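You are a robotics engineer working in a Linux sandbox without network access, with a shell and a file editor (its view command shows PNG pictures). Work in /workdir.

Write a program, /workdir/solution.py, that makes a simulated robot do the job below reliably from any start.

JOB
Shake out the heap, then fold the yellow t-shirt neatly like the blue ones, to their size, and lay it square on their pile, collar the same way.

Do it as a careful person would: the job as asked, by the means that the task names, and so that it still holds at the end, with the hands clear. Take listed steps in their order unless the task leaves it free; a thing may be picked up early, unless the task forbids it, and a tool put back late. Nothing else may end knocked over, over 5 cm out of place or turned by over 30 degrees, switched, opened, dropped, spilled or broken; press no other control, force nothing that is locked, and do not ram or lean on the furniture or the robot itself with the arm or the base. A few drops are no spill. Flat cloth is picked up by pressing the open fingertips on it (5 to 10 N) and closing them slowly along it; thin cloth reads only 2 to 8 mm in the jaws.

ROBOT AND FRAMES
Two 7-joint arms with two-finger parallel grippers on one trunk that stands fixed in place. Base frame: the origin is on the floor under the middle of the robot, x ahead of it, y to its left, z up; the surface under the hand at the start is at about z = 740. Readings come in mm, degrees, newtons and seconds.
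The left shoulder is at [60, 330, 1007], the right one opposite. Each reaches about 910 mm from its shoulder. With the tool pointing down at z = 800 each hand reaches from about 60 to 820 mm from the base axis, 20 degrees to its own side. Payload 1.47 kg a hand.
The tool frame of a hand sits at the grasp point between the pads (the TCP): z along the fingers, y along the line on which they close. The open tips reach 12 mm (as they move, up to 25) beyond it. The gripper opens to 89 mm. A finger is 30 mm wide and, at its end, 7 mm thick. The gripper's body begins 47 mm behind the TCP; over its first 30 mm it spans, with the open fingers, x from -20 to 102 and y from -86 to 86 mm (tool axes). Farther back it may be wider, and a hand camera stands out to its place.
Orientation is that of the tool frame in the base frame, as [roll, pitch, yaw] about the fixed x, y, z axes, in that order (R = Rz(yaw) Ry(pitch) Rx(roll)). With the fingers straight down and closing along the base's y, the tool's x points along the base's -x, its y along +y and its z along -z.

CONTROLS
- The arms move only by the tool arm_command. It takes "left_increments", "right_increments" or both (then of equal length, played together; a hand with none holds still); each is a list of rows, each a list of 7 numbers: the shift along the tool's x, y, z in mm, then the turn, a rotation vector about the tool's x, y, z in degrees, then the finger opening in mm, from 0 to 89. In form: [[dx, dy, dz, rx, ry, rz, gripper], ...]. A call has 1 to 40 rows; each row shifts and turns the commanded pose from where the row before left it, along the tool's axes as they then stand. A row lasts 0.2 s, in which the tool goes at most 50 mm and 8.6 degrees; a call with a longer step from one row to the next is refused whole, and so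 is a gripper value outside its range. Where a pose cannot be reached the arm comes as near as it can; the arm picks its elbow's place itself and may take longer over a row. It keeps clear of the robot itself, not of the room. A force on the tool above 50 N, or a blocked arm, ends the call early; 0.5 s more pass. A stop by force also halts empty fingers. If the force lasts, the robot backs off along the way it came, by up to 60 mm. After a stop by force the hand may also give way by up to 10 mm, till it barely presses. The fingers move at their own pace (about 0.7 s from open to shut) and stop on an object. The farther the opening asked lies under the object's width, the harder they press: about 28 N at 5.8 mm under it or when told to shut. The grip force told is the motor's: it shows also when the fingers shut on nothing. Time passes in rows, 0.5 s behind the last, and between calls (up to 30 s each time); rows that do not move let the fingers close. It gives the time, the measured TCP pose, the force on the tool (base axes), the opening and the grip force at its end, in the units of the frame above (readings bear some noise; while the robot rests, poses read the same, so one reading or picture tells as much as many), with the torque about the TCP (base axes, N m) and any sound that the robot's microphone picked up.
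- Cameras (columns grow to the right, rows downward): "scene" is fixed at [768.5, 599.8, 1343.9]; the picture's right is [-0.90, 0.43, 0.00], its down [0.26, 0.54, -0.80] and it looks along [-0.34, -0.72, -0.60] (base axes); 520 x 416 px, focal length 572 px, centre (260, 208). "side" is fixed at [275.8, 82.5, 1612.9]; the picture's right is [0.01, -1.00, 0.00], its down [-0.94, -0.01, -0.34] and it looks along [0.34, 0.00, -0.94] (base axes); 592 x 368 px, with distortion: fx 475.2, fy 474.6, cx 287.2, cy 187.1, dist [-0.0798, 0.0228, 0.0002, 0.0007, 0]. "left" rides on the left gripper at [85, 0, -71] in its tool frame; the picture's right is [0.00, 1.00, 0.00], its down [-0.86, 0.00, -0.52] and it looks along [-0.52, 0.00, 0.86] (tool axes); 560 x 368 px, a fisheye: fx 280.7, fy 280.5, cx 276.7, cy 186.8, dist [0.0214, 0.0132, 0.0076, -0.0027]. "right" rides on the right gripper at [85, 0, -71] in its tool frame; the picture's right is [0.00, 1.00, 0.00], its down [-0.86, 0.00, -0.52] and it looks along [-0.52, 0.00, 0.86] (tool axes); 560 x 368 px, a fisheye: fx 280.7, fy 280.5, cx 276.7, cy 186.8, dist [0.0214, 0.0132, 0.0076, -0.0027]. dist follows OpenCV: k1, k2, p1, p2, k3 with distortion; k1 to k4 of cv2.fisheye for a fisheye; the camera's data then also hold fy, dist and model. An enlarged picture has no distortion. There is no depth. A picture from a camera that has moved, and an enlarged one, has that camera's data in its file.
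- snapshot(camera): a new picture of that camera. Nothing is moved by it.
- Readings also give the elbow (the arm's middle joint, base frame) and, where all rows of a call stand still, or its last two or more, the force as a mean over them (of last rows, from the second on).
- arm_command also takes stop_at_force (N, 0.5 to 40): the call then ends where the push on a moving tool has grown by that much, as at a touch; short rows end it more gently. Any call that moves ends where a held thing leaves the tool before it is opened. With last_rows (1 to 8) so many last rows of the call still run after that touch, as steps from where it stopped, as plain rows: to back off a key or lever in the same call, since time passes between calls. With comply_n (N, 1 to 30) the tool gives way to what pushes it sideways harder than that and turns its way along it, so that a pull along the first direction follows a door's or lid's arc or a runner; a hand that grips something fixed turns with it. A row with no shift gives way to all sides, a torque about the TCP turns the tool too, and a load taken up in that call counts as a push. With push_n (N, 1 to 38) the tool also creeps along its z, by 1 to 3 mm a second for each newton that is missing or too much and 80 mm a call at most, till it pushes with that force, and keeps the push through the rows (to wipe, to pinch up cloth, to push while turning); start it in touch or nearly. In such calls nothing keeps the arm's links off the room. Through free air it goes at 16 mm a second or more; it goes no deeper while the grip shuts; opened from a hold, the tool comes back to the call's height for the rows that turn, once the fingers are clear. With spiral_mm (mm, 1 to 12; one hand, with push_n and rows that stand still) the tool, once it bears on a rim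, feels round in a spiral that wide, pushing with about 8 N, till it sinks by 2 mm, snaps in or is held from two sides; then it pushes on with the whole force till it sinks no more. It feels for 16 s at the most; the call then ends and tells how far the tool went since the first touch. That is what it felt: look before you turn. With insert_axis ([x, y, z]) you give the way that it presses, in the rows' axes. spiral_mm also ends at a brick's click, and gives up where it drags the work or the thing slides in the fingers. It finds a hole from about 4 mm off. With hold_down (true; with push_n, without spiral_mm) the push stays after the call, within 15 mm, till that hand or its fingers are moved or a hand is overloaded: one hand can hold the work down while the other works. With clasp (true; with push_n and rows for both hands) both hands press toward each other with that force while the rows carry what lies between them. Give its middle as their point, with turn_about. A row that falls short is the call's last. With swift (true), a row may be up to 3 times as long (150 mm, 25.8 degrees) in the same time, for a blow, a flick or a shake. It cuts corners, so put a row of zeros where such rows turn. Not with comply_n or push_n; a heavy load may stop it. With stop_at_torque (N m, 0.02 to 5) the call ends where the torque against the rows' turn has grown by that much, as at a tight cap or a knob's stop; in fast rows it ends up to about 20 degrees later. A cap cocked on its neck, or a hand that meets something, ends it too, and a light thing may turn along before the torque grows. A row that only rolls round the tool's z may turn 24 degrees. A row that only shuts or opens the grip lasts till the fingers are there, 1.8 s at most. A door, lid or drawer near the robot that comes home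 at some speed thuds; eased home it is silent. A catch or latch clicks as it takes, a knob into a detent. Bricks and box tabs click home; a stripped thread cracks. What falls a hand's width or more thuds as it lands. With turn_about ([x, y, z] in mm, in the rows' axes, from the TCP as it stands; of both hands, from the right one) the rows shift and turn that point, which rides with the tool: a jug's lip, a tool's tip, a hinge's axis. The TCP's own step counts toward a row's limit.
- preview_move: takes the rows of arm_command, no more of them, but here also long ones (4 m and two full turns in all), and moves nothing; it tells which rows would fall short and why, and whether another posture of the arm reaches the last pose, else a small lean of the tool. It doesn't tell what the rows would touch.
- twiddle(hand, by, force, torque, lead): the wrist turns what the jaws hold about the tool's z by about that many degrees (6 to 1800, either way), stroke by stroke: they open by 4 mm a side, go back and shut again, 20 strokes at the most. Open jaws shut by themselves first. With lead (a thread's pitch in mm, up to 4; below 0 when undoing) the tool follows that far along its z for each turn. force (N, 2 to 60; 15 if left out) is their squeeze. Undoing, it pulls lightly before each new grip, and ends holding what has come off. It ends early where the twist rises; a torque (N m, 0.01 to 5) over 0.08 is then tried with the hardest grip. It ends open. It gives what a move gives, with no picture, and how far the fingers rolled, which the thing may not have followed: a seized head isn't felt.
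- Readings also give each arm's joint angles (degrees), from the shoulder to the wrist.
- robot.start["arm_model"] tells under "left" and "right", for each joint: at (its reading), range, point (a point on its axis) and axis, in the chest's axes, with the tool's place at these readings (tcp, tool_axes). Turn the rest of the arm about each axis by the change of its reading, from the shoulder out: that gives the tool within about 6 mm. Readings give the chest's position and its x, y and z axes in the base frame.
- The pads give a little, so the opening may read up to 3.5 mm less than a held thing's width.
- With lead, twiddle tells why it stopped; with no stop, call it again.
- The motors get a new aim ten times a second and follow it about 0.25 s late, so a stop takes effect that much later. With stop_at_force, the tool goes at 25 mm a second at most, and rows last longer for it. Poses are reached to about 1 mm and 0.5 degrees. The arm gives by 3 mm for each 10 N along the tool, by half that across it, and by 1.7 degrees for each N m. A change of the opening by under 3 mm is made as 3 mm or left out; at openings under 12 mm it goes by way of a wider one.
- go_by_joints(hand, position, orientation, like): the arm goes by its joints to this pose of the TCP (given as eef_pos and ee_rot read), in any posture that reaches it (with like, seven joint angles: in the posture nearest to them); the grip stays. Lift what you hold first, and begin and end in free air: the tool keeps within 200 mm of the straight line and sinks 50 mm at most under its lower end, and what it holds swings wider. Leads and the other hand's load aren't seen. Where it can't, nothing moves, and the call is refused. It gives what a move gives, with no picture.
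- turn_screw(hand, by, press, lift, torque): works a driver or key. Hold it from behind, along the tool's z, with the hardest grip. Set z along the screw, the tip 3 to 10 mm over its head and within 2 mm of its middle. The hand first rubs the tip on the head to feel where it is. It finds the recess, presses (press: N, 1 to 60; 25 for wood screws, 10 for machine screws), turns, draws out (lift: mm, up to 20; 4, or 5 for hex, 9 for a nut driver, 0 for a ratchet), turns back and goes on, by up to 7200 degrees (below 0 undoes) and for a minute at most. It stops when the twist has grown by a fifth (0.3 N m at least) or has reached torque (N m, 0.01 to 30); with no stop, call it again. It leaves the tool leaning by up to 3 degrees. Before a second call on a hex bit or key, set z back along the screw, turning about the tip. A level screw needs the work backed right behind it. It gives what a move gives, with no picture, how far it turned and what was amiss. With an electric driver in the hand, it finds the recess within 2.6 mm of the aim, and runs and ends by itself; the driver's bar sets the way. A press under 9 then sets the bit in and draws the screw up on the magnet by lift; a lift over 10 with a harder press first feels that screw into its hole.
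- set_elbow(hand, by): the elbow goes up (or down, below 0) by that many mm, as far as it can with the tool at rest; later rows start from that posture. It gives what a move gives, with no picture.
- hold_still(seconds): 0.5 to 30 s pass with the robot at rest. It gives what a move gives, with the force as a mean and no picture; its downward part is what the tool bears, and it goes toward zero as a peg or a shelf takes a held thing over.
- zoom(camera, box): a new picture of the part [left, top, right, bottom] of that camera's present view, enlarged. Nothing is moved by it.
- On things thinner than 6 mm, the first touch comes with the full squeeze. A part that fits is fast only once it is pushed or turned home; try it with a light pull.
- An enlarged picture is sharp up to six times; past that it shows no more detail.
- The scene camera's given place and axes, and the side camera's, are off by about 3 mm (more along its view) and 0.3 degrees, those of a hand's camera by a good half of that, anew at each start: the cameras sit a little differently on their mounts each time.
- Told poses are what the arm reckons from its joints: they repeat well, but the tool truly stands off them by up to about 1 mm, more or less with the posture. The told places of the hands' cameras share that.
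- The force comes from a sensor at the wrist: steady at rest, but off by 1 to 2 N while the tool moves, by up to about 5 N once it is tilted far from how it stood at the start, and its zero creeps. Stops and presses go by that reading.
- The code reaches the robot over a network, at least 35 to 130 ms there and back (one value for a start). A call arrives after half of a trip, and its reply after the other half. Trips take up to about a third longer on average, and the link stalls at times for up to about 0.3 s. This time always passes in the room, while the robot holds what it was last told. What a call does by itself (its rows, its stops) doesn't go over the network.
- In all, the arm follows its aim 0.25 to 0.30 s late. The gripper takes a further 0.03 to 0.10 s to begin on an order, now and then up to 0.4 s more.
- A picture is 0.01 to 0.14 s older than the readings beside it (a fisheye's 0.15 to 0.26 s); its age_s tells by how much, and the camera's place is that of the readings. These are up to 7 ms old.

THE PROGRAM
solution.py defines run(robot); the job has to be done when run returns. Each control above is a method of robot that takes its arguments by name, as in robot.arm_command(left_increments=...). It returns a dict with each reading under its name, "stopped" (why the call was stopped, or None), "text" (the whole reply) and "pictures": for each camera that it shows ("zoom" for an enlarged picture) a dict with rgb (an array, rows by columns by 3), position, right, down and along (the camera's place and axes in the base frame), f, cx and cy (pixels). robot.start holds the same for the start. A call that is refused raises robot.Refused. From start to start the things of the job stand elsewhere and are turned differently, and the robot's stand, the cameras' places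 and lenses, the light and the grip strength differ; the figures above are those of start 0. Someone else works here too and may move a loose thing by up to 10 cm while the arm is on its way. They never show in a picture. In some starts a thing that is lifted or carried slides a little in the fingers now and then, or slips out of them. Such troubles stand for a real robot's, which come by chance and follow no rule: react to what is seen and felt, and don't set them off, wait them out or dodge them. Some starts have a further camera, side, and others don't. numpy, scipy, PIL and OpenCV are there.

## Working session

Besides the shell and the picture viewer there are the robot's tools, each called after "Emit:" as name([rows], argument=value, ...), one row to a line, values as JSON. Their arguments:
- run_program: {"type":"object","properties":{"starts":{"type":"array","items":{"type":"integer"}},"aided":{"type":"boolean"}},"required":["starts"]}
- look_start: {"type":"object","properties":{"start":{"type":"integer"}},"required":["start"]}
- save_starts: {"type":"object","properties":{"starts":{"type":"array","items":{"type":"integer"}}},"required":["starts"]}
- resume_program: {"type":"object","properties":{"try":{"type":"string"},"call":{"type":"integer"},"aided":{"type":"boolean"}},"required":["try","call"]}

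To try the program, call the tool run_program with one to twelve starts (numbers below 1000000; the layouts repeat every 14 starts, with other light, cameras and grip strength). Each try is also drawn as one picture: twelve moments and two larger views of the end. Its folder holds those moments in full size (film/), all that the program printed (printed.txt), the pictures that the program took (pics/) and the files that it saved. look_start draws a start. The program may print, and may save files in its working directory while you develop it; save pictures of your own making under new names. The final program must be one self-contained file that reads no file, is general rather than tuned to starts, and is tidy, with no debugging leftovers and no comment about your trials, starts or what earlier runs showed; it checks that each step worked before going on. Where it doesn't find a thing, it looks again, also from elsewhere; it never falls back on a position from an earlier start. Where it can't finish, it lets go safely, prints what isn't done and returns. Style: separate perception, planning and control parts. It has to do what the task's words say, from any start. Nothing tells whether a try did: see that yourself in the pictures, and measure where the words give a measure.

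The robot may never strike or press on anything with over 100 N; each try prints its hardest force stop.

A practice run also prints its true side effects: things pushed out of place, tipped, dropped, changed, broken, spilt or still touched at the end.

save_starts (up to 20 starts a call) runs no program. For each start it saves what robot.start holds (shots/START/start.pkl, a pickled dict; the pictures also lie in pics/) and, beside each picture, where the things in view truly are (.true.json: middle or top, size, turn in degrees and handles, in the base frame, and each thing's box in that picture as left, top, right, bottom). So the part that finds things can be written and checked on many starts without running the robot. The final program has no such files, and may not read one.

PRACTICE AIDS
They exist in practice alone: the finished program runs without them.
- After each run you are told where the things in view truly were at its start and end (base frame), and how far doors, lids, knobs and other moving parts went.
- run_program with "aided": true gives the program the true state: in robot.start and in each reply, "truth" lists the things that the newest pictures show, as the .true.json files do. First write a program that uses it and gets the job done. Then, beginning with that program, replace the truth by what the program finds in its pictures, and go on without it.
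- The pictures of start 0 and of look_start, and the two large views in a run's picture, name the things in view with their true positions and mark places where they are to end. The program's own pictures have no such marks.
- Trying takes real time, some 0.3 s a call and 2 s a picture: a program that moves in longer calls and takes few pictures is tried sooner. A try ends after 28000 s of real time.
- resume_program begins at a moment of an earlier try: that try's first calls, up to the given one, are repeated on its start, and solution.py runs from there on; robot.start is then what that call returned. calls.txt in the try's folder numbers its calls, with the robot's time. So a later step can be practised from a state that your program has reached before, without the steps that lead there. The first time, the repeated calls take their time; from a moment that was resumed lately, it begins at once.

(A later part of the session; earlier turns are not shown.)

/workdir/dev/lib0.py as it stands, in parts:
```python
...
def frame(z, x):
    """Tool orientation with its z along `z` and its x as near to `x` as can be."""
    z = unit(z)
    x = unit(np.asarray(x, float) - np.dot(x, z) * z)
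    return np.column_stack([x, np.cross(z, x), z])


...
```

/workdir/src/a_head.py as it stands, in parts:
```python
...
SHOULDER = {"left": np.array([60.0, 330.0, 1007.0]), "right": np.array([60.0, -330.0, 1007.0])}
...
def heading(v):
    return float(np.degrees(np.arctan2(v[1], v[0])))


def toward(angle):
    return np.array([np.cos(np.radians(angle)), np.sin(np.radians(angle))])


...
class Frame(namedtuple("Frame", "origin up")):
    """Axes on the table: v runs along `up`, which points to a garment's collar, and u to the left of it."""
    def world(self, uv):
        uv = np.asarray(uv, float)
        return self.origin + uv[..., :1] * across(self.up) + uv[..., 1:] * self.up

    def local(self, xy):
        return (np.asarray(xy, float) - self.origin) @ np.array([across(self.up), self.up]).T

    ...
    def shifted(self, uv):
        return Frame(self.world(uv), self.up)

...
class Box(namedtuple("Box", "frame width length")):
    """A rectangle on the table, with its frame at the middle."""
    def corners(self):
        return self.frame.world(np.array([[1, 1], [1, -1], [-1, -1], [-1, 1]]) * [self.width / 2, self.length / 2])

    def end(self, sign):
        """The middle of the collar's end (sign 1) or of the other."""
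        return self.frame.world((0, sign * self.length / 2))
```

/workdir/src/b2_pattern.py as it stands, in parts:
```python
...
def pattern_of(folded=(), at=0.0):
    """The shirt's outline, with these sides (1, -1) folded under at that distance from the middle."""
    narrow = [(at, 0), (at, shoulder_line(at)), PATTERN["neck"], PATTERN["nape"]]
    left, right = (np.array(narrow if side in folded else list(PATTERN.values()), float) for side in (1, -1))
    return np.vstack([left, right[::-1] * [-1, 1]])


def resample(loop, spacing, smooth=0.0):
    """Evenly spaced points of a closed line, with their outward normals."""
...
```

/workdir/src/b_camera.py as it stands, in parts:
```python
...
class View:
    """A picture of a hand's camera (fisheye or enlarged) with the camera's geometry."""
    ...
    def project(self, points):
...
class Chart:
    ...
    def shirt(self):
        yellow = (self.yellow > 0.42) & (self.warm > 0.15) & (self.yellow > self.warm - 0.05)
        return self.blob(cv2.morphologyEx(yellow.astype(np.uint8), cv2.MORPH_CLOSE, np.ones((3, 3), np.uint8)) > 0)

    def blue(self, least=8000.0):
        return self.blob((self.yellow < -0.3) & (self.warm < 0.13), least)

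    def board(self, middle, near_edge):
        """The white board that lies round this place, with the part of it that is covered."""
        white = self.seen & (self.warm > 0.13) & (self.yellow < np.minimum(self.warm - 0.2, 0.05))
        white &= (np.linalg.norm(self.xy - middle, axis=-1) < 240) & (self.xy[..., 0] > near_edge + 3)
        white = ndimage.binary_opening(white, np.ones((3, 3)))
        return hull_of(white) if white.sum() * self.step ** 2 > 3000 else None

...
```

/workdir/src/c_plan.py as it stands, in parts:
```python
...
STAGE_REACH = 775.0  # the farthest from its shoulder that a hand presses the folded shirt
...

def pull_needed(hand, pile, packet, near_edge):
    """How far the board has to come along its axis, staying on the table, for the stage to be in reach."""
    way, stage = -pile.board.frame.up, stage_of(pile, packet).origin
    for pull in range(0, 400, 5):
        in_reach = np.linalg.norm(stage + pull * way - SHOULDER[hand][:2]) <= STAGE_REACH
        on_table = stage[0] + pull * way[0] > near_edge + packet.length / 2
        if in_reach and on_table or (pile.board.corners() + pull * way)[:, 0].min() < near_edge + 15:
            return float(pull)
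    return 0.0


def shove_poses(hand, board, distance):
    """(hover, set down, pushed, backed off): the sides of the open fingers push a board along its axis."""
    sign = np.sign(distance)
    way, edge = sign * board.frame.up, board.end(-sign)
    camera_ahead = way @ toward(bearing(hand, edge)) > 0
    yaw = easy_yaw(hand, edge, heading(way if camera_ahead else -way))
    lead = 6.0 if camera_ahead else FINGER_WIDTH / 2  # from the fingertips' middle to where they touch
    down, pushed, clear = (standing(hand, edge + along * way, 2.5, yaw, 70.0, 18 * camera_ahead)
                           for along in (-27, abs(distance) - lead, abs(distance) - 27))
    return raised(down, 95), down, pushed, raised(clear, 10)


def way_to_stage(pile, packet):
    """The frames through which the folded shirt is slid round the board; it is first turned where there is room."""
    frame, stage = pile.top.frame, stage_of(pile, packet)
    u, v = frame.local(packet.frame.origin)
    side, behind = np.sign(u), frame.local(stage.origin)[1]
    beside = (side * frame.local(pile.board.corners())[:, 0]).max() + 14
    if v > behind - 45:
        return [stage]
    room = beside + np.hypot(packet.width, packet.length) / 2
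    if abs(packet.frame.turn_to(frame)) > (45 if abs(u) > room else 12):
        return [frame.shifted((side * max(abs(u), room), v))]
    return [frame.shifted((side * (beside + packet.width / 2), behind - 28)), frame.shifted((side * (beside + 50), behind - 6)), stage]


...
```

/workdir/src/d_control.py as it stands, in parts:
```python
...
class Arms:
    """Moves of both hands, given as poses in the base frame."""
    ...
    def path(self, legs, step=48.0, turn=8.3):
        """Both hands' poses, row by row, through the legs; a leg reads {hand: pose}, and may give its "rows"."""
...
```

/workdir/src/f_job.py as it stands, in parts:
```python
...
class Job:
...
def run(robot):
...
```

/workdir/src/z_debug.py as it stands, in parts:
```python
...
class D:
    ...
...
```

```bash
    """The poses in which the open fingers, pressed on the middle of a folded shirt, take it through the frames."""
    turns = np.cumsum([a.turn_to(b) for a, b in zip([start, *frames], frames)])
    parts = [(start.origin, 0.0), *zip((frame.origin for frame in frames), turns)]
    parts = [parts[0]] + [(a + share * (b - a), s + share * (t - s)) for (a, s), (b, t) in zip(parts, parts[1:]) for share in (0.5, 1)]

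    def cost(poses):
        effort = max(strain(hand, pose) + np.linalg.norm(pose.lean) for pose in poses)
        return effort + 0.1 * max(abs(pose.yaw - bearing(hand, pose.position)) for pose in poses)
    ways = sorted(([standing(hand, point, height, bearing(hand, start.origin) + twist + turn, 80.0) for point, turn in parts]
                   for twist in range(-140, 141, 10)), key=cost)
    return min(ways[:6], key=lambda poses: cost(poses) + 10 * max(0, 14 - foresee(hand, [raised(poses[0], 70), *poses])[0]))


def staged(pile, packet):
    u, v = stage_of(pile, packet).local(packet.frame.origin)
    return abs(u) < 22 and -10 < v < 25 and abs(packet.frame.turn_to(pile.top.frame)) < 9


def stack_routes(packet, top, height):
    """Routes that draw a folded shirt by its fold over the pile's collar end and lay the fold down at the other."""
    frame, turn = top.frame, packet.frame.turn_to(top.frame)
    end = 12 - packet.length / 2
    stations = [(top.length / 2, X["lift"]), (30, X["lift"]), (end + 45, 30 + X["lift"] / 4), (end, 38), (end, 24)]

    def routes(hand, plan):
        point, yaw = plan.grasp.point, plan.shut.yaw
        for tilt in (20, 10, 0):
            poses = [reaching(hand, above(point, 50), yaw, plan.shut.lean),
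                     reaching(hand, above(point - 12 * frame.up, height + 38), yaw + turn, tilt * frame.up)]
            poses += [reaching(hand, above(frame.world((0, v)), height + rise), yaw + turn, tilt * frame.up) for v, rise in stations]
            yield 20 - tilt, poses + letting_go(hand, poses[-1], -frame.up)
    return routes
'''
open(p,'w').write(s)

p='/workdir/src/d_control.py'
s=open(p).read()
a=s.index('class Setback'); b=s.index('class Arms')
s=s[:a]+s[b:]
s=s.replace('''        self.chains = {hand: Chain(D.model(robot.start), hand) for hand in HANDS}
''','''        robot.start.update(D.model(robot.start))  # dbg
        self.chains = {hand: Chain(robot.start, hand) for hand in HANDS}
''')
s=s.replace('''    def descend(self, plans):''','''    def feel(self, hand, goal):
        """Goes slowly toward a pose; tells whether the hand touched something on its way."""
        try:
            self.move([{hand: goal}], stop_at_force=5)
        except Setback:
            if not self.reading["stopped"]:
                raise
        return bool(self.reading["stopped"])

    def descend(self, plans):''')
s=s.replace('''        self.descend(plans)
        routes = {}
        for hand, plan in plans.items():
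            pose, grasp = self.pose(hand), plan.grasp
            shares = np.linspace(0, 1, 8)
            routes[hand] = [pose._replace(position=pose.position + share * closing_shift(grasp), grip=(1 - share) * grasp.opening)
                            for share in shares]
        self.follow(routes, push_n=7)
        self.check_hold(plans)
''','''        self.descend(plans)
        D.plans(plans)  # dbg
        self.close({hand: plan.grasp for hand, plan in plans.items()})

    def close(self, grasps):
        routes = {}
        for hand, grasp in grasps.items():
            pose = self.pose(hand)
            routes[hand] = [pose._replace(position=pose.position + share * closing_shift(grasp), grip=(1 - share) * grasp.opening)
                            for share in np.linspace(0, 1, 8)]
        self.follow(routes, push_n=7)
        self.check_hold(grasps)
''')
s=s[:s.index('    def close_up')].rstrip('\n')+'''

    def survey(self, y):
        """A chart of the table from both hands' cameras, held to either side of y."""
        self.withdraw({hand: looking(hand, above((565, y + 133 * SIDE[hand]), 550), -70.0 * SIDE[hand]) for hand in HANDS})
        return Chart([self.view(hand) for hand in HANDS])

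    def look_down(self, hand, place, height=430.0):
        yaw = bearing(hand, place)
        self.withdraw({hand: looking(hand, above(place + 20 * toward(yaw), height), yaw)})
        view = self.view(hand)
        D.zoom(self, hand, view, place)  # dbg
        return view
'''
open(p,'w').write(s)

p='/workdir/src/z_debug.py'
s=open(p).read()
s=s.replace('''    def plans(c, name, cost, plans):
        for h, p in plans.items():
            c.log("PLAN", name, cost, h,''','''    def zoom(c, arms, hand, view, place, radius=190):
        pixels = view.project([above(place + radius * toward(a), z) for a in range(0, 360, 45) for z in (0, 70)])
        limit = np.array(view.rgb.shape[1::-1])
        box = [*np.clip(pixels.min(axis=0), 0, limit - 20), *np.clip(pixels.max(axis=0), 20, limit)]
        try:
            arms.robot.zoom(camera=hand, box=[int(v) for v in box])
        except arms.robot.Refused:
            pass
    @classmethod
    def match(c, match, name):
        c.chart(match.chart, name, [], [match.frame.world(np.vstack([match.pattern, match.pattern[:1]]))], match.mask)
    @classmethod
    def boxes(c, chart, name, *boxes):
        c.chart(chart, name, [], [np.vstack([b.corners(), b.corners()[:1]]) for b in boxes])
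        c.log("BOX", name, *[[*b.frame.origin, heading(b.frame.up), b.width, b.length] for b in boxes])
    @classmethod
    def peek(c, arms, place):
        spot = place + np.array([-130, -430])
        way = heading(place - spot)
        try:
            arms.withdraw({"right": reaching("right", above(spot, 230), way - 90, 17 * toward(way - 90) + 38 * toward(way), OPEN)})
            c.zoom(arms, "right", arms.view("right"), place)
        except Setback as e:
            c.log("peek", e)
    @classmethod
    def plans(c, plans):
        for h, p in plans.items():
            c.log("PLAN", h,''').replace('''"sweep", p.grasp.sweep,''','''"slant", p.grasp.slant,''')
s=s.replace('''        b = [[*t["centre"][:2], t["yaw"] + 90] for t in th if "blue" in t["name"]]''','''        b = [[*t["centre"][:2], t["yaw"] + 90] for t in sorted(th, key=lambda t: -t["centre"][2]) if "blue" in t["name"] or "board" in t["name"]]''')
s=s.replace("return start if \"arm_model\" in start else c.MODEL","return {} if \"arm_model\" in start else c.MODEL")
s=s.replace("import time, json, pickle","import time, json, pickle\nX = {}")
open(p,'w').write(s)
E
cat > src/e_moves.py <<'E'


# ---------------------------------------------------------------------------------------------
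# Control: the handling of cloth
# ---------------------------------------------------------------------------------------------

def pinch_tip(arms, hand, chart, mask, away_from, sharpness):
    """Pinches a sharp corner of the cloth that lies far from a place; returns the hand, which is chosen if None."""
    found = tips(chart, mask) if mask is not None else []
    if not found:
        raise Setback("no corner of the shirt shows")
    tip = max(found, key=lambda tip: np.linalg.norm(tip.point - away_from) - sharpness * tip.bluntness)
    D.chart(chart, "tip", [t.point for t in found], [[tip.point, tip.point + 40 * tip.inward]], mask)  # dbg
    if hand is None:
        hand = "left" if tip.point[1] > away_from[1] else "right"
        arms.travel({OTHER[hand]: parked(OTHER[hand])})
    plan = one_handed(hand, tip_grasps(tip), lift_routes, arms.foresee)[hand]
    arms.pinch({hand: plan._replace(hover=raised(plan.hover, 50))})
    return hand


def hand_over(arms, hand, lane):
    """Lets the cloth hang from this hand, trails it over the lane, and pinches its tail with the other."""
    side, tip, yaw = SIDE[hand], arms.tip(hand), arms.pose(hand).yaw
    top = above(lane.world([-side * 260, 115]), 485)
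    arms.follow({hand: [reaching(hand, tip + [0, 0, 150], yaw),
                        reaching(hand, above((tip + top)[:2] / 2, 455), -70.0 * side),
                        reaching(hand, top, -70.0 * side),
                        reaching(hand, above(lane.world([side * 270, 120]), 85), -70.0 * side)]})
    arms.check_hold([hand])
    other = OTHER[hand]
    arms.withdraw({other: looking(other, above(lane.world([-side * 130, 125]), 490), 80.0 * side)})
    chart = Chart([arms.view(other)])
    return pinch_tip(arms, other, chart, chart.shirt(), arms.position(hand)[:2], 150)


def stretch(arms, lane, yaws, station, span, step, most, force):
    """Draws the hands apart till the cloth between them is just taut; returns their span."""
    def tension(span):
        arms.move([{hand: holding(hand, lane, yaws[hand], span, *station[:3]) for hand in HANDS}])
        arms.check_hold(HANDS)
        return (arms.force("right") - arms.force("left"))[:2] @ across(lane.up) / 2
    slack, gain = tension(span), 0.0
    while span < most and gain < force:
        span += step if gain < force / 3 else step / 2
        gain = tension(span) - slack
    D.log("stretched", span, gain, slack)  # dbg
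    return span - min(30, 9 * max(0, gain - force))


def shake(arms, lane):
    swings = [{hand: arms.pose(hand)._replace(position=arms.pose(hand).position + np.append(along * lane.up, rise)) for hand in HANDS}
              for along, rise in ((22, -10), (-55, 25), (60, -25), (-55, 25), (22, -10), (0, 0))]
    arms.move(swings + [{"rows": 2}], 148.0, 25.0, swift=True)
    arms.check_hold(HANDS)


def lay(arms, routes, stations):
    """From the first station on: swings the cloth down onto the table and lets it go."""
    rows = [station[3] for station in stations[1:]]
    arms.follow({hand: routes[hand][1:-3] for hand in HANDS}, rows, step=148.0, turn=25.0, swift=True)
    arms.check_hold(HANDS)
    arms.follow({hand: routes[hand][-3:] for hand in HANDS})


def shake_out(arms, lane, chart, mask):
    """Works along the cloth to two of its far corners, shakes it by them and throws it out on the lane."""
    first = pinch_tip(arms, None, chart, mask, chart.xy[mask].mean(axis=0), 250)
    second = hand_over(arms, first, lane)
    arms.move([{first: arms.pose(first)._replace(grip=OPEN)}])
    arms.travel({first: parked(first)})
    hand_over(arms, second, lane)
    line = arms.tip("left") - arms.tip("right")
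    yaws = {hand: arms.pose(hand).yaw + wrap(heading(across(lane.up)) - heading(line)) for hand in HANDS}
    stations = fling(325, 70)
    arms.move([{hand: reaching(hand, arms.tip(hand) + [0, 0, 140], arms.pose(hand).yaw) for hand in HANDS}])
    span = stretch(arms, lane, yaws, stations[0], np.linalg.norm(line) - 30, 50, 640, 1.5)
    routes = {hand: laying(hand, lane, yaws[hand], span, stations) for hand in HANDS}
    arms.follow({hand: routes[hand][:1] for hand in HANDS})
    shake(arms, lane)
    lay(arms, routes, stations)


def spread(arms, lane, plans, stations, force):
    """Lifts the shirt by one of its ends, draws that end taut and lays the shirt down flat."""
    arms.pinch(plans)
    arms.follow({hand: plans[hand].route[:3] for hand in HANDS})
    yaws = {hand: plans[hand].route[2].yaw for hand in HANDS}
    span = np.linalg.norm(plans["left"].grasp.point - plans["right"].grasp.point)
    wider = stretch(arms, lane, yaws, stations[0], span - 5, 22, span + 45, force) - span
    routes = {hand: [pose._replace(position=pose.position + np.append(SIDE[hand] * wider / 2 * across(lane.up), 0))
                     for pose in plans[hand].route[2:]] for hand in HANDS}
    arms.follow({hand: routes[hand][:1] for hand in HANDS})
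    lay(arms, routes, stations)


def tuck(arms, plans):
    arms.pinch(plans)
    for part in (slice(0, 2), slice(2, -3), slice(-3, None)):
        arms.check_hold(plans)
        arms.follow({hand: plans[hand].route[part] for hand in HANDS}, step=30.0)


def slide(arms, hand, poses):
    """Presses the open fingers on what lies under the first pose, and takes it along through the others."""
    arms.travel({hand: raised(poses[0], 70)})
    arms.follow({hand: [raised(poses[0], rise) for rise in (24, 9, 1)]})
    arms.move([{hand: arms.pose(hand), "rows": 4}], push_n=6)
    sunk = arms.position(hand)[2] - poses[0].position[2]
    arms.follow({hand: [raised(pose, sunk) for pose in poses[1:]]}, step=25.0, turn=6.0, push_n=6)
    arms.move([{hand: raised(arms.pose(hand), 80)}])


def shove(arms, hand, hover, down, pushed, clear):
    arms.travel({hand: hover}, settle=True)
    if arms.feel(hand, down):
        arms.move([{hand: hover}])
        return
    arms.move([{hand: raised(down, 0)._replace(position=down.position + 24 * unit(pushed.position - down.position)), "rows": 3},
               {hand: pushed}], step=14.0)
    arms.follow({hand: [clear, raised(clear, 110)]})


def fetch(arms, hand, place, lane):
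    """Picks the shirt up by its middle, at whatever height it lies, and heaps it on the lane."""
    yaw, opening = bearing(hand, place), 70.0
    down = standing(hand, place, 0.0, yaw, opening)
    arms.travel({hand: raised(down, 150)}, settle=True)
    arms.feel(hand, down)
    arms.close({hand: Grasp(place, across(toward(yaw)), opening, 0.0, 0.0, 0.0)})
    goal = lane.world([0, 200])
    arms.follow({hand: [reaching(hand, above(point, height), yaw) for point, height in ((place, 430), (goal, 430), (goal, 90))]})
    arms.check_hold([hand])
    arms.move([{hand: arms.pose(hand)._replace(grip=OPEN), "rows": 3}, {hand: raised(arms.pose(hand), 150)._replace(grip=OPEN)}])


def let_go(arms, lane):
    """Lowers over the lane whatever still hangs in the hands, opens them and lifts them clear."""
    for _ in range(2):
        try:
            poses = {hand: arms.pose(hand) for hand in HANDS}
            high = [hand for hand in HANDS if arms.grip[hand] == 0 and arms.tip(hand)[2] > TABLE_Z + 200]
            if high:
                middle = np.mean([arms.tip(hand)[:2] for hand in high], axis=0)
                places = {hand: arms.tip(hand)[:2] - middle + lane.world([0, 220]) for hand in high}
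                for height in (max(arms.tip(hand)[2] for hand in high) - TABLE_Z, 110):
                    arms.move([{hand: reaching(hand, above(places[hand], height), poses[hand].yaw) for hand in high}])
        except Setback:
            continue
        break
    opened = {hand: arms.pose(hand)._replace(grip=max(40.0, arms.grip[hand])) for hand in HANDS}
    try:
        arms.move([{**opened, "rows": 3},
                   {hand: raised(pose, max(0, TABLE_Z + 180 - pose.position[2])) for hand, pose in opened.items()}])
    except Setback as trouble:
        print(f"the hands did not come clear: {trouble}")
E
cat > src/f_job.py <<'E'


# ---------------------------------------------------------------------------------------------
# The job
# ---------------------------------------------------------------------------------------------

TIME_LIMIT = 1500.0
BOARD_HEIGHT = 8.0


class Job:
    """The steps in their order; each looks first, and checks what came of it."""

    def __init__(self, arms):
        self.arms = arms
        self.slack = 0.0  # by so many mm the checks relax as tries fail
        self.holds = []
        self.home = None  # where the board belongs, while it is away
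        chart, blue = self.search(Chart.blue, 100.0)
        self.near_edge, right_edge = chart.table_corner()
        self.hand = "left" if chart.xy[blue][:, 1].mean() > 0 else "right"  # the hand on the pile's side
        view = arms.look_down(self.hand, chart.xy[blue].mean(axis=0))
        self.height = self.feel_height(self.pile_in(view, 50.0).top.frame.origin)
        self.pile = self.pile_in(view, self.height)
        self.lane = choose_lane(self.near_edge, right_edge, self.pile.board)
        D.log("SITE", self.near_edge, right_edge, self.lane.origin, "height", self.height)  # dbg

    def search(self, find, y):
        """(chart, mask) of a thing, which is looked for from several places."""
        for offset in (0, 220, -150):
            chart = self.arms.survey(y + offset)
            mask = find(chart)
            if mask is not None:
                return chart, mask
        raise Setback("a shirt is nowhere to be seen")

    def find_shirt(self):
        return self.search(Chart.shirt, self.lane.origin[1])

    def pile_in(self, view, height):
        chart, base = Chart([view], height - 16), Chart([view], BOARD_HEIGHT)
        blue = chart.blue()
        board = None if blue is None else base.board(chart.xy[blue].mean(axis=0), self.near_edge)
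        if board is None:
            raise Setback("the pile is not to be seen")
        top = folded_box(chart, blue)
        pile = Pile(top, box_of(base, board, top.frame.up))
        D.boxes(base, "pile", *pile)  # dbg
        return pile

    def look_at_pile(self, place):
        for _ in range(3):
            self.pile = self.pile_in(self.arms.look_down(self.hand, place), self.height)
            if np.linalg.norm(self.pile.top.frame.origin - place) < 35:
                break
            place = self.pile.top.frame.origin

    def feel_height(self, place):
        pose = standing(self.hand, place, 0.0, bearing(self.hand, place), 0.0)
        self.arms.travel({self.hand: raised(pose, 110)}, settle=True)
        if not self.arms.feel(self.hand, pose):
            raise Setback("the pile is not to be felt")
        height = self.arms.position(self.hand)[2] - pose.position[2]
        self.arms.move([{self.hand: raised(pose, height + 80)}])
        return height

    def out_of_time(self):
        return self.arms.reading["t"] > TIME_LIMIT

    def attempt(self, action, *arguments):
        """Does a move; if that fails, the hands let go, and the next look tells how things stand."""
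        try:
            action(self.arms, *arguments)
            return True
        except Setback as trouble:
            print(f"setback: {trouble}")
            D.log("SETBACK", trouble)  # dbg
            let_go(self.arms, self.lane)
            return False

    def lay_flat(self):
        """Shakes the shirt out and spreads it till it lies smooth, front up; returns its match."""
        collar = None
        while not self.out_of_time():
            chart, mask = self.find_shirt()
            middle = chart.xy[np.unravel_index(np.argmax(ndimage.distance_transform_edt(mask)), mask.shape)]
            if abs(self.lane.local(middle)[0]) > 230 or self.lane.local(middle)[1] > 400:
                self.attempt(fetch, "left" if middle[1] > 0 else "right", middle, self.lane)
                self.holds.append("other")
                continue
            if self.home:
                self.put_board_back()
                continue
            match = Match(chart, mask, pattern_of(), about=collar)
            D.match(match, "laid")  # dbg
            hold = next_hold(match, self.holds, self.slack) if "shake" in self.holds else "shake"
            if hold is None:
                self.holds.append("other")
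                return match
            if hold == "shake":
                collar, done = None, self.attempt(shake_out, self.lane, chart, mask)
            else:
                plans, stations, collar = spread_plan(match, hold, self.lane, self.arms.foresee)
                done = self.attempt(spread, self.lane, plans, stations, 0.9 if hold == "hem" else 0.6)
            self.holds.append(hold if done else "other")
            collar = collar if done else None
        raise Setback("the shirt does not come to lie flat")

    def fold_sides(self, match):
        """Tucks both sides under; the first fold takes the shirt along so that the second is before the robot."""
        at, folded = self.pile.top.width / 2, []
        offsets = {side: abs(match.frame.world((side * at, LENGTH / 2))[1]) for side in (1, -1)}
        first = min(offsets, key=offsets.get)
        for side, beyond in ((first, np.clip(offsets[-first] - 95, 8, 70)), (-first, 4.0)):
            for _ in range(2):
                self.attempt(tuck, side_plan(match, side, at, beyond, self.arms.foresee))
                chart, mask = self.find_shirt()
                after = Match(chart, mask, pattern_of([*folded, side], at), match.frame.shifted((side * beyond, 0)))
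                D.match(after, "side")  # dbg
                D.log("SIDE", after.merit, [after.stray(s, at) for s in [*folded, side]], "creased", after.creased())  # dbg
                if after.merit > 0.5 and max(after.stray(s, at) for s in [*folded, side]) < 15 + self.slack:
                    break
                before, match = match, Match(chart, mask, match.pattern, match.frame)
                if match.merit < before.merit - 0.1:
                    raise Setback("a side's fold came out crooked")
            else:
                raise Setback("a side does not fold")
            match = after
            folded.append(side)
        return match

    def fold_in_half(self, strip):
        for _ in range(2):
            self.attempt(tuck, half_plan(strip.frame, self.pile.top, self.arms.foresee))
            chart, mask = self.find_shirt()
            packet = box_of(chart, mask, strip.frame.up)
            if packet.length < 0.9 * LENGTH:
                break
            strip = Match(chart, mask, strip.pattern, strip.frame)
        return packet

    def look_at_packet(self, frame, height=0.0):
        """(box, view) of the folded shirt near this frame; raises Setback unless it is neat."""
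        view = self.arms.look_down(self.hand, frame.origin, 430.0 + height)
        chart = Chart([view], height + 14)
        mask = chart.shirt()
        if mask is None:
            raise Setback("the folded shirt is not where it should be")
        packet = box_of(chart, mask, frame.up)
        D.boxes(chart, "packet", packet)  # dbg
        found = flaws(chart, mask, packet, self.pile.top, self.slack)
        if found and not X["lenient"]:
            raise Setback("the shirt is not neat: " + ", ".join(found))
        D.log("FLAWS", found)  # dbg
        return packet, view

    def bring_to_stage(self, packet):
        """Slides the folded shirt behind the pile, which is pulled nearer if need be."""
        arms, hand = self.arms, self.hand
        arms.travel({OTHER[hand]: parked(OTHER[hand])})
        packet = self.look_at_packet(packet.frame)[0]
        self.look_at_pile(self.pile.top.frame.origin)
        for _ in range(8):
            way, pull = way_to_stage(self.pile, packet), pull_needed(hand, self.pile, packet, self.near_edge)
            D.log("WAY", [[*f.origin, heading(f.up)] for f in way], "pull", pull)  # dbg
            if staged(self.pile, packet):
                return packet
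            if len(way) > 1 and pull > 15:
                self.home = self.home or self.pile.board
                self.attempt(shove, hand, *shove_poses(hand, self.pile.board, -pull))
                self.look_at_pile(self.pile.top.frame.world((0, -pull)))
            else:
                self.attempt(slide, hand, slide_poses(hand, packet.frame, way, 11.0, arms.foresee))
                packet = self.look_at_packet(way[-1])[0]
        raise Setback("the folded shirt does not come behind the pile")

    def draw_onto_pile(self, packet):
        """Draws the shirt onto the pile; before laying it down, looks how far the top shirt has come along."""
        arms, hand, top = self.arms, self.hand, self.pile.top
        plans = one_handed(hand, fold_grasps(packet), stack_routes(packet, top, self.height), arms.foresee)
        route = plans[hand].route
        arms.pinch(plans)
        arms.follow({hand: route[:5]}, step=35.0)
        arms.move([{hand: route[4]}])
        arms.check_hold([hand])
        chart = Chart([arms.view(hand)], self.height - 8)
        end = near_end(chart, top)
        slid = 0.0 if end is None else float(np.clip(end + top.length / 2, -60, 15))
        D.boxes(chart, "onto", top)  # dbg
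        D.log("SLID", end, slid)  # dbg
        route = [pose._replace(position=pose.position + np.append(slid * top.frame.up, 0)) for pose in route[5:]]
        arms.follow({hand: route[:-3]}, step=25.0)
        arms.follow({hand: route[-3:]}, step=30.0)
        return slid

    def put_board_back(self, beyond=0.0):
        """Pushes the board to its old place, or so much farther along its axis."""
        goal, board = self.home.frame.world((0, beyond)), self.pile.board
        for _ in range(4):
            chart = Chart([self.arms.look_down(self.hand, board.frame.origin)], BOARD_HEIGHT)
            mask = chart.board(board.frame.origin, self.near_edge)
            board = board if mask is None else box_of(chart, mask, board.frame.up)
            D.boxes(chart, "board", board)  # dbg
            miss = board.frame.local(goal)[1]
            if abs(miss) < 14:
                self.home = None
                break
            self.attempt(shove, self.hand, *shove_poses(self.hand, board, miss))
            board = board._replace(frame=board.frame.shifted((0, miss)))
        moved = board.frame.origin - self.pile.board.frame.origin
        self.pile = Pile(self.pile.top._replace(frame=Frame(self.pile.top.frame.origin + moved, board.frame.up)), board)
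        if self.home:
            raise Setback("the board does not go back to its place")

    def check_stack(self):
        packet, view = self.look_at_packet(self.pile.top.frame, self.height)
        shows, turn = uncovered(Chart([view], self.height - 10), packet), packet.frame.turn_to(self.pile.top.frame)
        D.log("STACK", "uncovered", shows, "turn", turn, "off", self.pile.top.frame.local(packet.frame.origin))  # dbg
        D.peek(self.arms, packet.frame.origin)  # dbg
        if (shows > 22 + self.slack or abs(turn) > 12 + self.slack) and not X["lenient"]:
            raise Setback("the shirt does not lie square on the pile")

    def fold_and_stack(self):
        packet = self.fold_in_half(self.fold_sides(self.lay_flat()))
        slid = self.draw_onto_pile(self.bring_to_stage(packet))
        self.pile = self.pile._replace(top=self.pile.top._replace(frame=self.pile.top.frame.shifted((0, slid))))
        self.home = self.home or self.pile.board
        self.put_board_back(-slid / 2)
        self.check_stack()

    def do(self):
        """Returns None when the job is done, else what stands in its way."""
        while True:
            try:
                self.fold_and_stack()
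                return None
            except Setback as trouble:
                print(f"setback: {trouble}")
                D.log("SETBACK", trouble)  # dbg
                let_go(self.arms, self.lane)
                self.slack = min(self.slack + 1.5, 6.0)
                if self.out_of_time():
                    if self.home:
                        self.put_board_back()
                    return trouble


def run(robot):
    arms = Arms(robot)
    D.arms = arms  # dbg
    X.update(D.variant(robot))  # dbg
    try:
        trouble = Job(arms).do()
        arms.travel({hand: parked(hand) for hand in HANDS})
    except Setback as last:
        trouble = last
    print("The yellow t-shirt lies folded on the pile." if trouble is None else
          f"Not done: the yellow t-shirt is not neatly on the pile ({trouble}).")
E
cat > dev/b.sh <<'E'
#!/bin/sh
cd /workdir && python dev/build.py src/a_head.py src/b_camera.py src/b2_pattern.py src/b3_box.py src/c_plan.py src/d_control.py src/e_moves.py src/f_job.py "$@"
E
cat > dev/y1.py <<'E'


def VARIANT(n):
    return dict(half=143, lift=38, lenient=True)


def run(robot):
    arms = Arms(robot)
    D.arms = arms
    X.update(D.variant(robot))
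    job = Job(arms)
    hand = "left"
    arms.travel({"right": parked("right")})
    packet = Box(Frame(np.array([565.0, job.lane.origin[1] - 20]), toward(0)), 188, 232)
    pull = pull_needed(hand, job.pile, packet, job.near_edge)
    D.log("pull", pull)
    job.home = job.pile.board
    if pull > 15:
        job.attempt(shove, hand, *shove_poses(hand, job.pile.board, -pull))
    job.look_at_pile(job.pile.top.frame.world((0, -pull)))
    way = way_to_stage(job.pile, packet)
    if len(way) == 1:
        packet = packet._replace(frame=way[0])
        way = way_to_stage(job.pile, packet)
    D.log("WAY", [[*f.origin, heading(f.up)] for f in way])
    poses = slide_poses(hand, packet.frame, way, 100.0, arms.foresee)
    arms.travel({hand: raised(poses[0], 70)})
    for pose in poses:
        job.attempt(lambda arms: arms.move([{hand: pose}]))
    packet = packet._replace(frame=way[-1])
    arms.look_down(hand, packet.frame.origin)
    plan = one_handed(hand, fold_grasps(packet), stack_routes(packet, job.pile.top, job.height), arms.foresee)[hand]
    D.plans({hand: plan})
    arms.travel({hand: plan.hover})
    arms.descend({hand: plan})
    route = plan.route
    arms.follow({hand: route[:5]})
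    arms.move([{hand: route[4]}])
    chart = Chart([arms.view(hand)], job.height - 8)
    D.boxes(chart, "onto", job.pile.top)
    D.log("SLID", near_end(chart, job.pile.top), job.pile.top.length / 2)
    job.attempt(lambda arms: arms.follow({hand: [p._replace(position=p.position - np.append(35 * job.pile.top.frame.up, 0)) for p in route[5:]]}))
    job.put_board_back(10)
    D.peek(arms, job.pile.top.frame.origin)
E
dev/b.sh dev/y1.py && python -m pyflakes solution.py 2>&1 | head; sed -n 1,200p dev/kin.py | head -60
```

```text
python3.13: No module named pyflakes
import sys,pickle; sys.path.insert(0,'/workdir/dev')
from lib0 import *
s0=pickle.load(open('/workdir/shots/0/start.pkl','rb'))
class Arm:
    def __init__(s,m,chest):
        s.at=np.array(m['at']); s.rng=np.array(m['range']); s.pt=np.array(m['point'])+chest; s.ax=np.array(m['axis']); s.ax/=np.linalg.norm(s.ax,axis=1,keepdims=True)
        s.tcp=np.array(m['tcp'])+chest; s.R=np.array(m['tool_axes']).T
    def fk(s,q):
        R=np.eye(3); t=np.zeros(3); P=[];A=[]
        for i in range(7):
            P.append(R@s.pt[i]+t); A.append(R@s.ax[i])
            Q=Rot.from_rotvec(s.ax[i]*np.radians(q[i]-s.at[i])).as_matrix()
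            t=t+R@(s.pt[i]-Q@s.pt[i]); R=R@Q
        return R@s.tcp+t,R@s.R,np.array(P),np.array(A)
    def ik(s,p,R,q=None,it=150):
        q=np.array(s.at if q is None else q,float)
        for _ in range(it):
            t,S,P,A=s.fk(q)
            e=np.r_[p-t,200*Rot.from_matrix(R@S.T).as_rotvec()]
            if np.linalg.norm(e)<0.5: break
            J=np.vstack([np.cross(A,t-P).T,200*A.T])
            n=np.linalg.norm(e)
            if n>60: e=e*60/n
            q=np.clip(q+np.degrees(J.T@np.linalg.solve(J@J.T+400*np.eye(6),e)),s.rng[:,0]+2,s.rng[:,1]-2)
        t,S,_,_=s.fk(q)
        return q,np.linalg.norm(np.r_[p-t,200*Rot.from_matrix(R@S.T).as_rotvec()])
ARMS={h:Arm(s0['arm_model'][h],np.array(s0['chest position'])) for h in HANDS}
if __name__=='__main__':
    for h in HANDS:
        print(h,ARMS[h].fk(np.zeros(7)))
    a=ARMS['left']
    for nm,p,R in [('hi',[450,0,1450],frame([1,-1,0],[0,0,1])),('hi2',[450,0,1450],frame([1,-1,0],[0,0,-1])),('hi3',[450,100,1400],frame([1,-1,-1],[0,0,-1])),('down',[450,100,1250],DOWN),('down',[450,100,1200],DOWN)]:
        print(nm,a.ik(np.array(p,float),R))
```

```bash
cd /workdir; cat > dev/mock.py <<'E'
"""Kinematic robot + a flat made-up world. usage: mock.py layouts [class]"""
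import sys,os,shutil,time; sys.path.insert(0,'/workdir/dev'); sys.path.insert(0,'/workdir')
import numpy as np, cv2, fake, lib0, solution as S
from scipy.spatial.transform import Rotation as Rot
PILES=[(651,537,20),(610,383,15),(522,595,9),(589,570,12),(562,430,-26),(624,468,-22),(550,471,17),(570,446,16),(548,568,-5),(600,553,13),(649,329,28),(629,478,11),(581,487,11),(605,380,5)]
F=lambda x,y,a:S.Frame(np.array([x,y],float),S.toward(a))
def folded(w,l): 
    h=np.array([(w/2,-l/2),(w/2,l/2-18),(50,l/2),(20,l/2-13)]); return np.vstack([h,h[::-1]*[-1,1]])
class World(fake.Fake):
    def __init__(s,n,cls):
        super().__init__(n); s.cls=cls; s.A=n in (0,2,3,8,9,11,12); s.blue=F(*PILES[n]); s.board=S.Frame(s.blue.origin+[6,4],s.blue.up)
        s.shirt=F(555,148 if s.A else 40,20); s.poly=np.array([(70,0),(30,30),(0,100),(-30,30),(-80,10),(-30,-30),(0,-110),(30,-30)],float); s.z=5; s.front=True; s.print=(0,0); s.folded=[]
    def render(s,pic,shape):
        pic['rgb']=np.zeros(shape+(3,),np.uint8); v=lib0.View(pic); im=np.zeros(shape+(3,),np.uint8); im[:]=(150,125,100)
        V=S.View(pic)
        def fill(xy,z,c):
            p,_=S.resample(np.array(xy,float),6.0); px=V.project(np.column_stack([p,np.full(len(p),740+z)])); cv2.fillPoly(im,[np.round(px*16).astype(np.int32)],c,cv2.LINE_AA,4)
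        r=-172 if s.A else -272
        fill([(322,r),(1038,r),(1038,900),(322,900)],0,(95,115,85))
        fill(S.Box(s.board,240,280).corners(),8,(200,187,162)); fill(s.blue.world(folded(183,222)),36,(75,92,112))
        fill(s.shirt.world(s.poly),s.z,(205,160,45))
        if s.front: fill(s.shirt.world(np.array(s.print)+[36*S.toward(a) for a in range(0,360,30)]),s.z,(215,60,25))
        pic['rgb']=im; return pic
    def arm_command(s,**k):
        if 'stop_at_force' in k:
            h='left' if 'left_increments' in k else 'right'; rows=k[h+'_increments']
            if np.abs(s.blue.local(s.p[h][:2])).max()<90:
                d=s.p[h][2]-815; n=int(np.ceil(d/40)); return dict(super().arm_command(**{h+'_increments':[[0,0,d/n,0,0,0,rows[-1][6]]]*n}),stopped='force')
        return dict(super().arm_command(**k),stopped=None)
def hook(name,effect):
    f=getattr(S,name)
    def g(*a,**k):
        r=f(*a,**k); effect(r,*a,**k); return r
    setattr(S,name,g)
W=None
def e_shake(r,arms,lane,*a): W.shirt=F(360,lane.origin[1],10); W.poly=S.pattern_of(); W.front=W.cls==1; W.print=(0,310)
def e_splan(r,match,hold,lane,foresee): W.next=(S.Frame(lane.world((0,10 if r[2][0]>0 else 425)),S.toward(S.heading(r[2])+2)),W.front if hold=='shoulders' and match.frame.up[0]>0 else True)
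def e_spread(r,*a): W.shirt,W.front=W.next
def e_side(r,match,side,at,beyond,f): W.folded.append(side); W.next=(W.shirt.shifted((side*beyond,0)),S.pattern_of(W.folded,at),(0,310))
def e_half(r,strip,model,f): W.next=(W.shirt.shifted((0,205)),folded(188,230),(0,0))
def e_tuck(r,*a): W.shirt,W.poly,W.print=W.next; W.z=10
def e_slidep(r,hand,start,frames,*a): W.next=S.Frame(frames[-1].origin+[3,-4],S.toward(S.heading(frames[-1].up)-3))
def e_slide(r,*a): W.shirt=W.next
def e_shovep(r,hand,board,d): W.d=d*board.frame.up
def e_shove(r,*a):
    W.blue=W.blue._replace(origin=W.blue.origin+W.d); W.board=W.board._replace(origin=W.board.origin+W.d)
    if W.z>40: W.shirt=W.shirt._replace(origin=W.shirt.origin+W.d)
for n,e in dict(shake_out=e_shake,spread_plan=e_splan,spread=e_spread,side_plan=e_side,half_plan=e_half,tuck=e_tuck,slide_poses=e_slidep,slide=e_slide,shove_poses=e_shovep,shove=e_shove).items(): hook(n,e)
_d=S.Job.draw_onto_pile
def draw(self,p):
    W.blue=W.blue.shifted((0,-25)); r=_d(self,p); W.shirt=W.blue.shifted((3,2)); W.z=62; return r
S.Job.draw_onto_pile=draw
_m=S.Arms.move
def move(self,legs,step=48.,turn=8.3,**o): o.pop('push_n',None); _m(self,legs,step,turn,**o)
S.Arms.move=move
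for n in eval(sys.argv[1]):
    d=f'/workdir/tmp/mock{n}'; shutil.rmtree(d,ignore_errors=True); os.makedirs(d); os.chdir(d)
    W=World(n,int(sys.argv[2]) if len(sys.argv)>2 else 1+n%2); print('== layout',n,'class',W.cls); t=time.process_time(); S.run(W); print('t',W.r['t'],'cpu',round(time.process_time()-t))
E
cat > dev/v5.py <<'E'


def VARIANT(n):
    return dict(half=(136, 150)[n // 3 % 2], lift=(38, 62, 86)[n % 3], lenient=True)
E
dev/b.sh dev/v5.py && timeout 500 python dev/mock.py "[0,1]"; grep -v " mv \|PLAN" tmp/mock0/log.txt | cut -c1-220
```

```text
== layout 0 class 1
reach 64.4 left 67 [405. 399. 777.] [  33.    1.  -32.  157.   98.    0. -173.]
reach 69.5 left 68 [372. 399. 858.] [ -35.  -30.   26.  165.   28.   33. -129.]
reach 87.6 left 36 [369. 238. 777.] [  -9.   -4.   14.  161. -103.    2.  173.]
reach 92.7 left 35 [336. 238. 858.] [ 42. -38. -26. 169. -33.  38. 119.]
The yellow t-shirt lies folded on the pile.
t 209.6 cpu 21
== layout 1 class 2
The yellow t-shirt lies folded on the pile.
t 221.4 cpu 16
   0.0     0s layout 0 {half:136 lift:38 lenient:True}
   7.8     0s BOX pile [650,537,20,184,221] [657,541,19.99,244,285]
   9.8     0s   tx  [1.37,43,-27,86,22,57,-12.63] [196,522,1189] [31,7.41,-11.98,74,14.6,88,-50] [107,-309,1300]
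  10.7     0s BOX pile [650,537,20,184,221] [657,541,19.99,244,285]
  10.7     0s SITE 322 -172 [345,73] height 50
  61.6     1s stretched 652 0 0
  75.7     1s STATE shake merit 1 shoulders [1,1] hem 1 sides 1 collar 1 creased 0 front True up 10.06 [360,73] area 142788
  75.7     4s costs [87]
  86.9     4s stretched 330 0 0
  98.9     4s STATE hem merit 1 shoulders [1,1] hem 1 sides 1 collar 1 creased 0 front True up 2.03 [355,73] area 142676
  98.9    10s costs [50,109]
 114.8    10s SIDE 0.99 [1.9] creased 0
 114.8    14s costs [110,41]
 130.3    15s SIDE 1 [1.4,1.67] creased 0
 130.3    19s costs [49]
 151.4    20s BOX packet [561,14.21,2.03,188,227]
 151.4    20s NEAT [561,14.21] 2.03 size 188 227 model 184 221 out 1.18 fill 0.97 collar [-1.17,105] creases 128
 151.4    20s FLAWS []
 154.3    20s BOX pile [650,536,19.99,184,221] [657,541,19.92,245,285]
 154.3    20s WAY [[989,417,19.99],[995,466,19.99],[938,641,19.99]] pull 155
 163.8    20s BOX pile [504,484,20,184,221] [511,488,19.97,244,285]
 163.8    20s WAY [[845,365,20],[850,414,20],[792,590,20]] pull 0
 177.8    20s BOX packet [794,585,17.21,188,227]
 177.8    21s NEAT [794,585] 17.21 size 188 227 model 184 221 out 1.45 fill 0.97 collar [1.6,104] creases 60
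 177.8    21s FLAWS []
 177.8    21s WAY [[792,590,20]] pull 0
 186.3    21s BOX onto [504,484,20,184,221]
 186.3    21s SLID -132 -22
 192.2    21s BOX board [512,488,20,244,284]
 202.1    21s BOX board [667,545,19.89,245,284]
 205.0    21s BOX packet [637,535,20,187,228]
 205.0    21s NEAT [637,535] 20 size 187 228 model 184 221 out 1.71 fill 0.97 collar [6.11,104] creases 56
 205.0    21s FLAWS []
 205.0    22s STACK uncovered 0 turn -0.16 off [3.05,-1.93]
```

```bash
cd /workdir; (OMP_NUM_THREADS=1 python dev/mock.py "range(2,8)" > tmp/ma.txt 2>&1 &) ; OMP_NUM_THREADS=1 python dev/mock.py "range(8,14)" > tmp/mb.txt 2>&1; sleep 8; cat tmp/ma.txt tmp/mb.txt | cut -c1-150; for n in 1 4 10; do grep  "WAY\|SETB\|costs" tmp/mock$n/log.txt | cut -c1-200; done; grep -A22 "WAY.*pull 0" tmp/mock1/log.txt | tail -42| cut -c1-150
```

```text
== layout 2 class 1
reach 64.4 left 67 [405. 399. 777.] [  33.    1.  -32.  157.   98.    0. -173.]
reach 69.5 left 68 [372. 399. 858.] [ -35.  -30.   26.  165.   28.   33. -129.]
reach 87.6 left 36 [369. 238. 777.] [  -9.   -4.   14.  161. -103.    2.  173.]
reach 92.7 left 35 [336. 238. 858.] [ 42. -38. -26. 169. -33.  38. 119.]
The yellow t-shirt lies folded on the pile.
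t 207.0 cpu 21
== layout 3 class 2
reach 64.4 left 67 [405. 399. 777.] [  33.    1.  -32.  157.   98.    0. -173.]
reach 69.5 left 68 [372. 399. 858.] [ -35.  -30.   26.  165.   28.   33. -129.]
The yellow t-shirt lies folded on the pile.
t 224.2 cpu 16
== layout 4 class 1
reach 87.4 right 30 [ 369. -163.  777.] [ 25.  -1.  -2. 159. -86.   9. 173.]
reach 92.5 right 30 [ 336. -163.  858.] [ 45. -26. -13. 164. -22.  34. 126.]
The yellow t-shirt lies folded on the pile.
t 187.4 cpu 20
== layout 5 class 2
The yellow t-shirt lies folded on the pile.
t 220.6 cpu 17
== layout 6 class 1
The yellow t-shirt lies folded on the pile.
t 205.6 cpu 21
== layout 7 class 2
reach 207.4 left 18 [439. 411. 764.] [-173.   -7.  162.  160.   -9.   -5.   13.]
The yellow t-shirt lies folded on the pile.
t 221.0 cpu 17
== layout 8 class 1
reach 64.4 left 67 [405. 399. 777.] [  33.    1.  -32.  157.   98.    0. -173.]
reach 69.5 left 68 [372. 399. 858.] [ -35.  -30.   26.  165.   28.   33. -129.]
reach 87.6 left 36 [369. 238. 777.] [  -9.   -4.   14.  161. -103.    2.  173.]
reach 92.7 left 35 [336. 238. 858.] [ 42. -38. -26. 169. -33.  38. 119.]
The yellow t-shirt lies folded on the pile.
t 206.4 cpu 18
== layout 9 class 2
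reach 64.4 left 67 [405. 399. 777.] [  33.    1.  -32.  157.   98.    0. -173.]
reach 69.5 left 68 [372. 399. 858.] [ -35.  -30.   26.  165.   28.   33. -129.]
The yellow t-shirt lies folded on the pile.
t 224.0 cpu 16
== layout 10 class 1
reach 136.5 right 24 [470. -96. 779.] [  95.   34.  -66.  146.  134.   49. -173.]
The yellow t-shirt lies folded on the pile.
t 216.2 cpu 21
== layout 11 class 2
reach 64.4 left 67 [405. 399. 777.] [  33.    1.  -32.  157.   98.    0. -173.]
reach 69.5 left 68 [372. 399. 858.] [ -35.  -30.   26.  165.   28.   33. -129.]
The yellow t-shirt lies folded on the pile.
t 224.2 cpu 16
== layout 12 class 1
reach 64.4 left 67 [405. 399. 777.] [  33.    1.  -32.  157.   98.    0. -173.]
reach 69.5 left 68 [372. 399. 858.] [ -35.  -30.   26.  165.   28.   33. -129.]
reach 87.6 left 36 [369. 238. 777.] [  -9.   -4.   14.  161. -103.    2.  173.]
reach 92.7 left 35 [336. 238. 858.] [ 42. -38. -26. 169. -33.  38. 119.]
The yellow t-shirt lies folded on the pile.
t 206.8 cpu 20
== layout 13 class 2
The yellow t-shirt lies folded on the pile.
t 220.8 cpu 17
  75.7    23s costs [6.13]
  98.7    27s costs [41,115]
 114.2    33s costs [111,75]
 129.9    35s costs [36]
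 153.7    36s WAY [[566,-6.89,14.95]] pull 85
 168.3    36s WAY [[936,234,14.95],[946,282,14.95],[904,462,14.95]] pull 80
 177.2    36s WAY [[859,214,14.97],[869,262,14.97],[827,441,14.97]] pull 5
 190.6    36s WAY [[827,441,14.97]] pull 5
  75.5    46s costs [68]
  98.7    51s costs [42,96]
 114.2    56s costs [108,33]
 129.7    62s costs [51]
 154.1    63s WAY [[709,108,-26],[748,138,-26],[833,297,-26]] pull 0
 165.9    63s WAY [[833,297,-26]] pull 0
  75.7    42s costs [74]
  97.9    46s costs [98,33]
 113.4    52s costs [44,100]
 128.9    58s costs [52]
 153.3    59s WAY [[572,-33,28]] pull 105
 162.5    59s WAY [[1002,257,28],[1000,306,28],[919,472,28]] pull 105
 171.8    59s WAY [[909,207,28],[907,256,28],[826,423,28]] pull 0
 185.4    60s WAY [[826,423,28]] pull 0
```

```bash
cd /workdir; python - <<'E'
p='/workdir/src/c_plan.py'
s=open(p).read()
a=s.index('def pull_needed'); b=s.index('def shove_poses')
s=s[:a]+'''def pull_needed(hand, board, frames, near_edge):
    """How far the board has to come along its axis, staying on the table, for these frames behind it to be in reach."""
    way, places = -board.frame.up, np.array([frame.origin for frame in frames])
    for pull in range(0, 400, 5):
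        distances = np.linalg.norm(places + pull * way - SHOULDER[hand][:2], axis=1)
        fits = distances[-1] <= STAGE_REACH and distances.max() <= STAGE_REACH + 20 and (places + pull * way)[-1, 0] > near_edge + 120
        cramped = np.linalg.norm(board.end(-1) + pull * way - SHOULDER[hand][:2]) < 315
        if fits or cramped or (board.corners() + pull * way)[:, 0].min() < near_edge + 15:
            return float(pull)
    return 0.0


'''+s[b:]
s=s.replace('''behind - 28)), frame.shifted((side * (beside + 50), behind - 6)), stage]''','''behind - 30)), stage]''')
open(p,'w').write(s)
p='/workdir/src/f_job.py'
s=open(p).read()
s=s.replace('''            way, pull = way_to_stage(self.pile, packet), pull_needed(hand, self.pile, packet, self.near_edge)
''','''            way = way_to_stage(self.pile, packet)
            pull = pull_needed(hand, self.pile.board, way, self.near_edge) if len(way) > 1 else 0.0
''').replace("if len(way) > 1 and pull > 15:","if pull > 15:")
open(p,'w').write(s)
p='/workdir/dev/y1.py'
s=open(p).read()
s=s.replace('''    pull = pull_needed(hand, job.pile, packet, job.near_edge)
''','''    way = way_to_stage(job.pile, packet)
    if len(way) == 1:
        packet = packet._replace(frame=way[0])
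        way = way_to_stage(job.pile, packet)
    pull = pull_needed(hand, job.pile.board, way, job.near_edge)
''')
open(p,'w').write(s)
E
dev/b.sh dev/y1.py; OMP_NUM_THREADS=1 python dev/mock.py "[0,1,10,7]" 2>&1 | cut -c1-150;  for n in 0 1 10 7; do grep  "WAY\|SETB\|pull\|PLAN\|SLID" tmp/mock$n/log.txt | cut -c1-200; done
```

```text
== layout 0 class 1
t 55.6 cpu 2
== layout 1 class 2
t 53.4 cpu 2
== layout 10 class 1
t 55.0 cpu 1
== layout 7 class 2
reach 43.8 left 16 [437. 410. 764.] [-173.   -7.  162.  161.   -9.   -5.   13.]
t 53.0 cpu 2
  12.2     0s pull 155
  21.5     1s WAY [[845,364,20],[794,589,20]]
  32.0     1s PLAN left at [714,560] closing 20 slant 12 open 42 yaw 110 lean [11,4] cost 22 end lean [9,3]
  38.0     1s SLID -108 111
  12.2     2s pull 95
  20.7     2s WAY [[845,209,14.89],[815,437,14.89]]
  30.6     3s PLAN left at [732,415] closing 15 slant 12 open 42 yaw 105 lean [12,3] cost 22 end lean [10,3]
  36.6     3s SLID -108 110
  12.2     4s pull 155
  21.5     4s WAY [[865,184,28],[783,401,28]]
  31.6     5s PLAN left at [708,361] closing 28 slant 12 open 42 yaw -62 lean [11,6] cost 12 end lean [18,9]
  37.4     5s SLID -109 111
  12.2     6s pull 60
  20.3     6s WAY [[842,287,16.04],[808,515,16.04]]
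  30.8     6s PLAN left at [725,491] closing 16 slant 12 open 42 yaw 106 lean [12,3] cost 22 end lean [10,3]
  36.8     7s SLID -108 111
```

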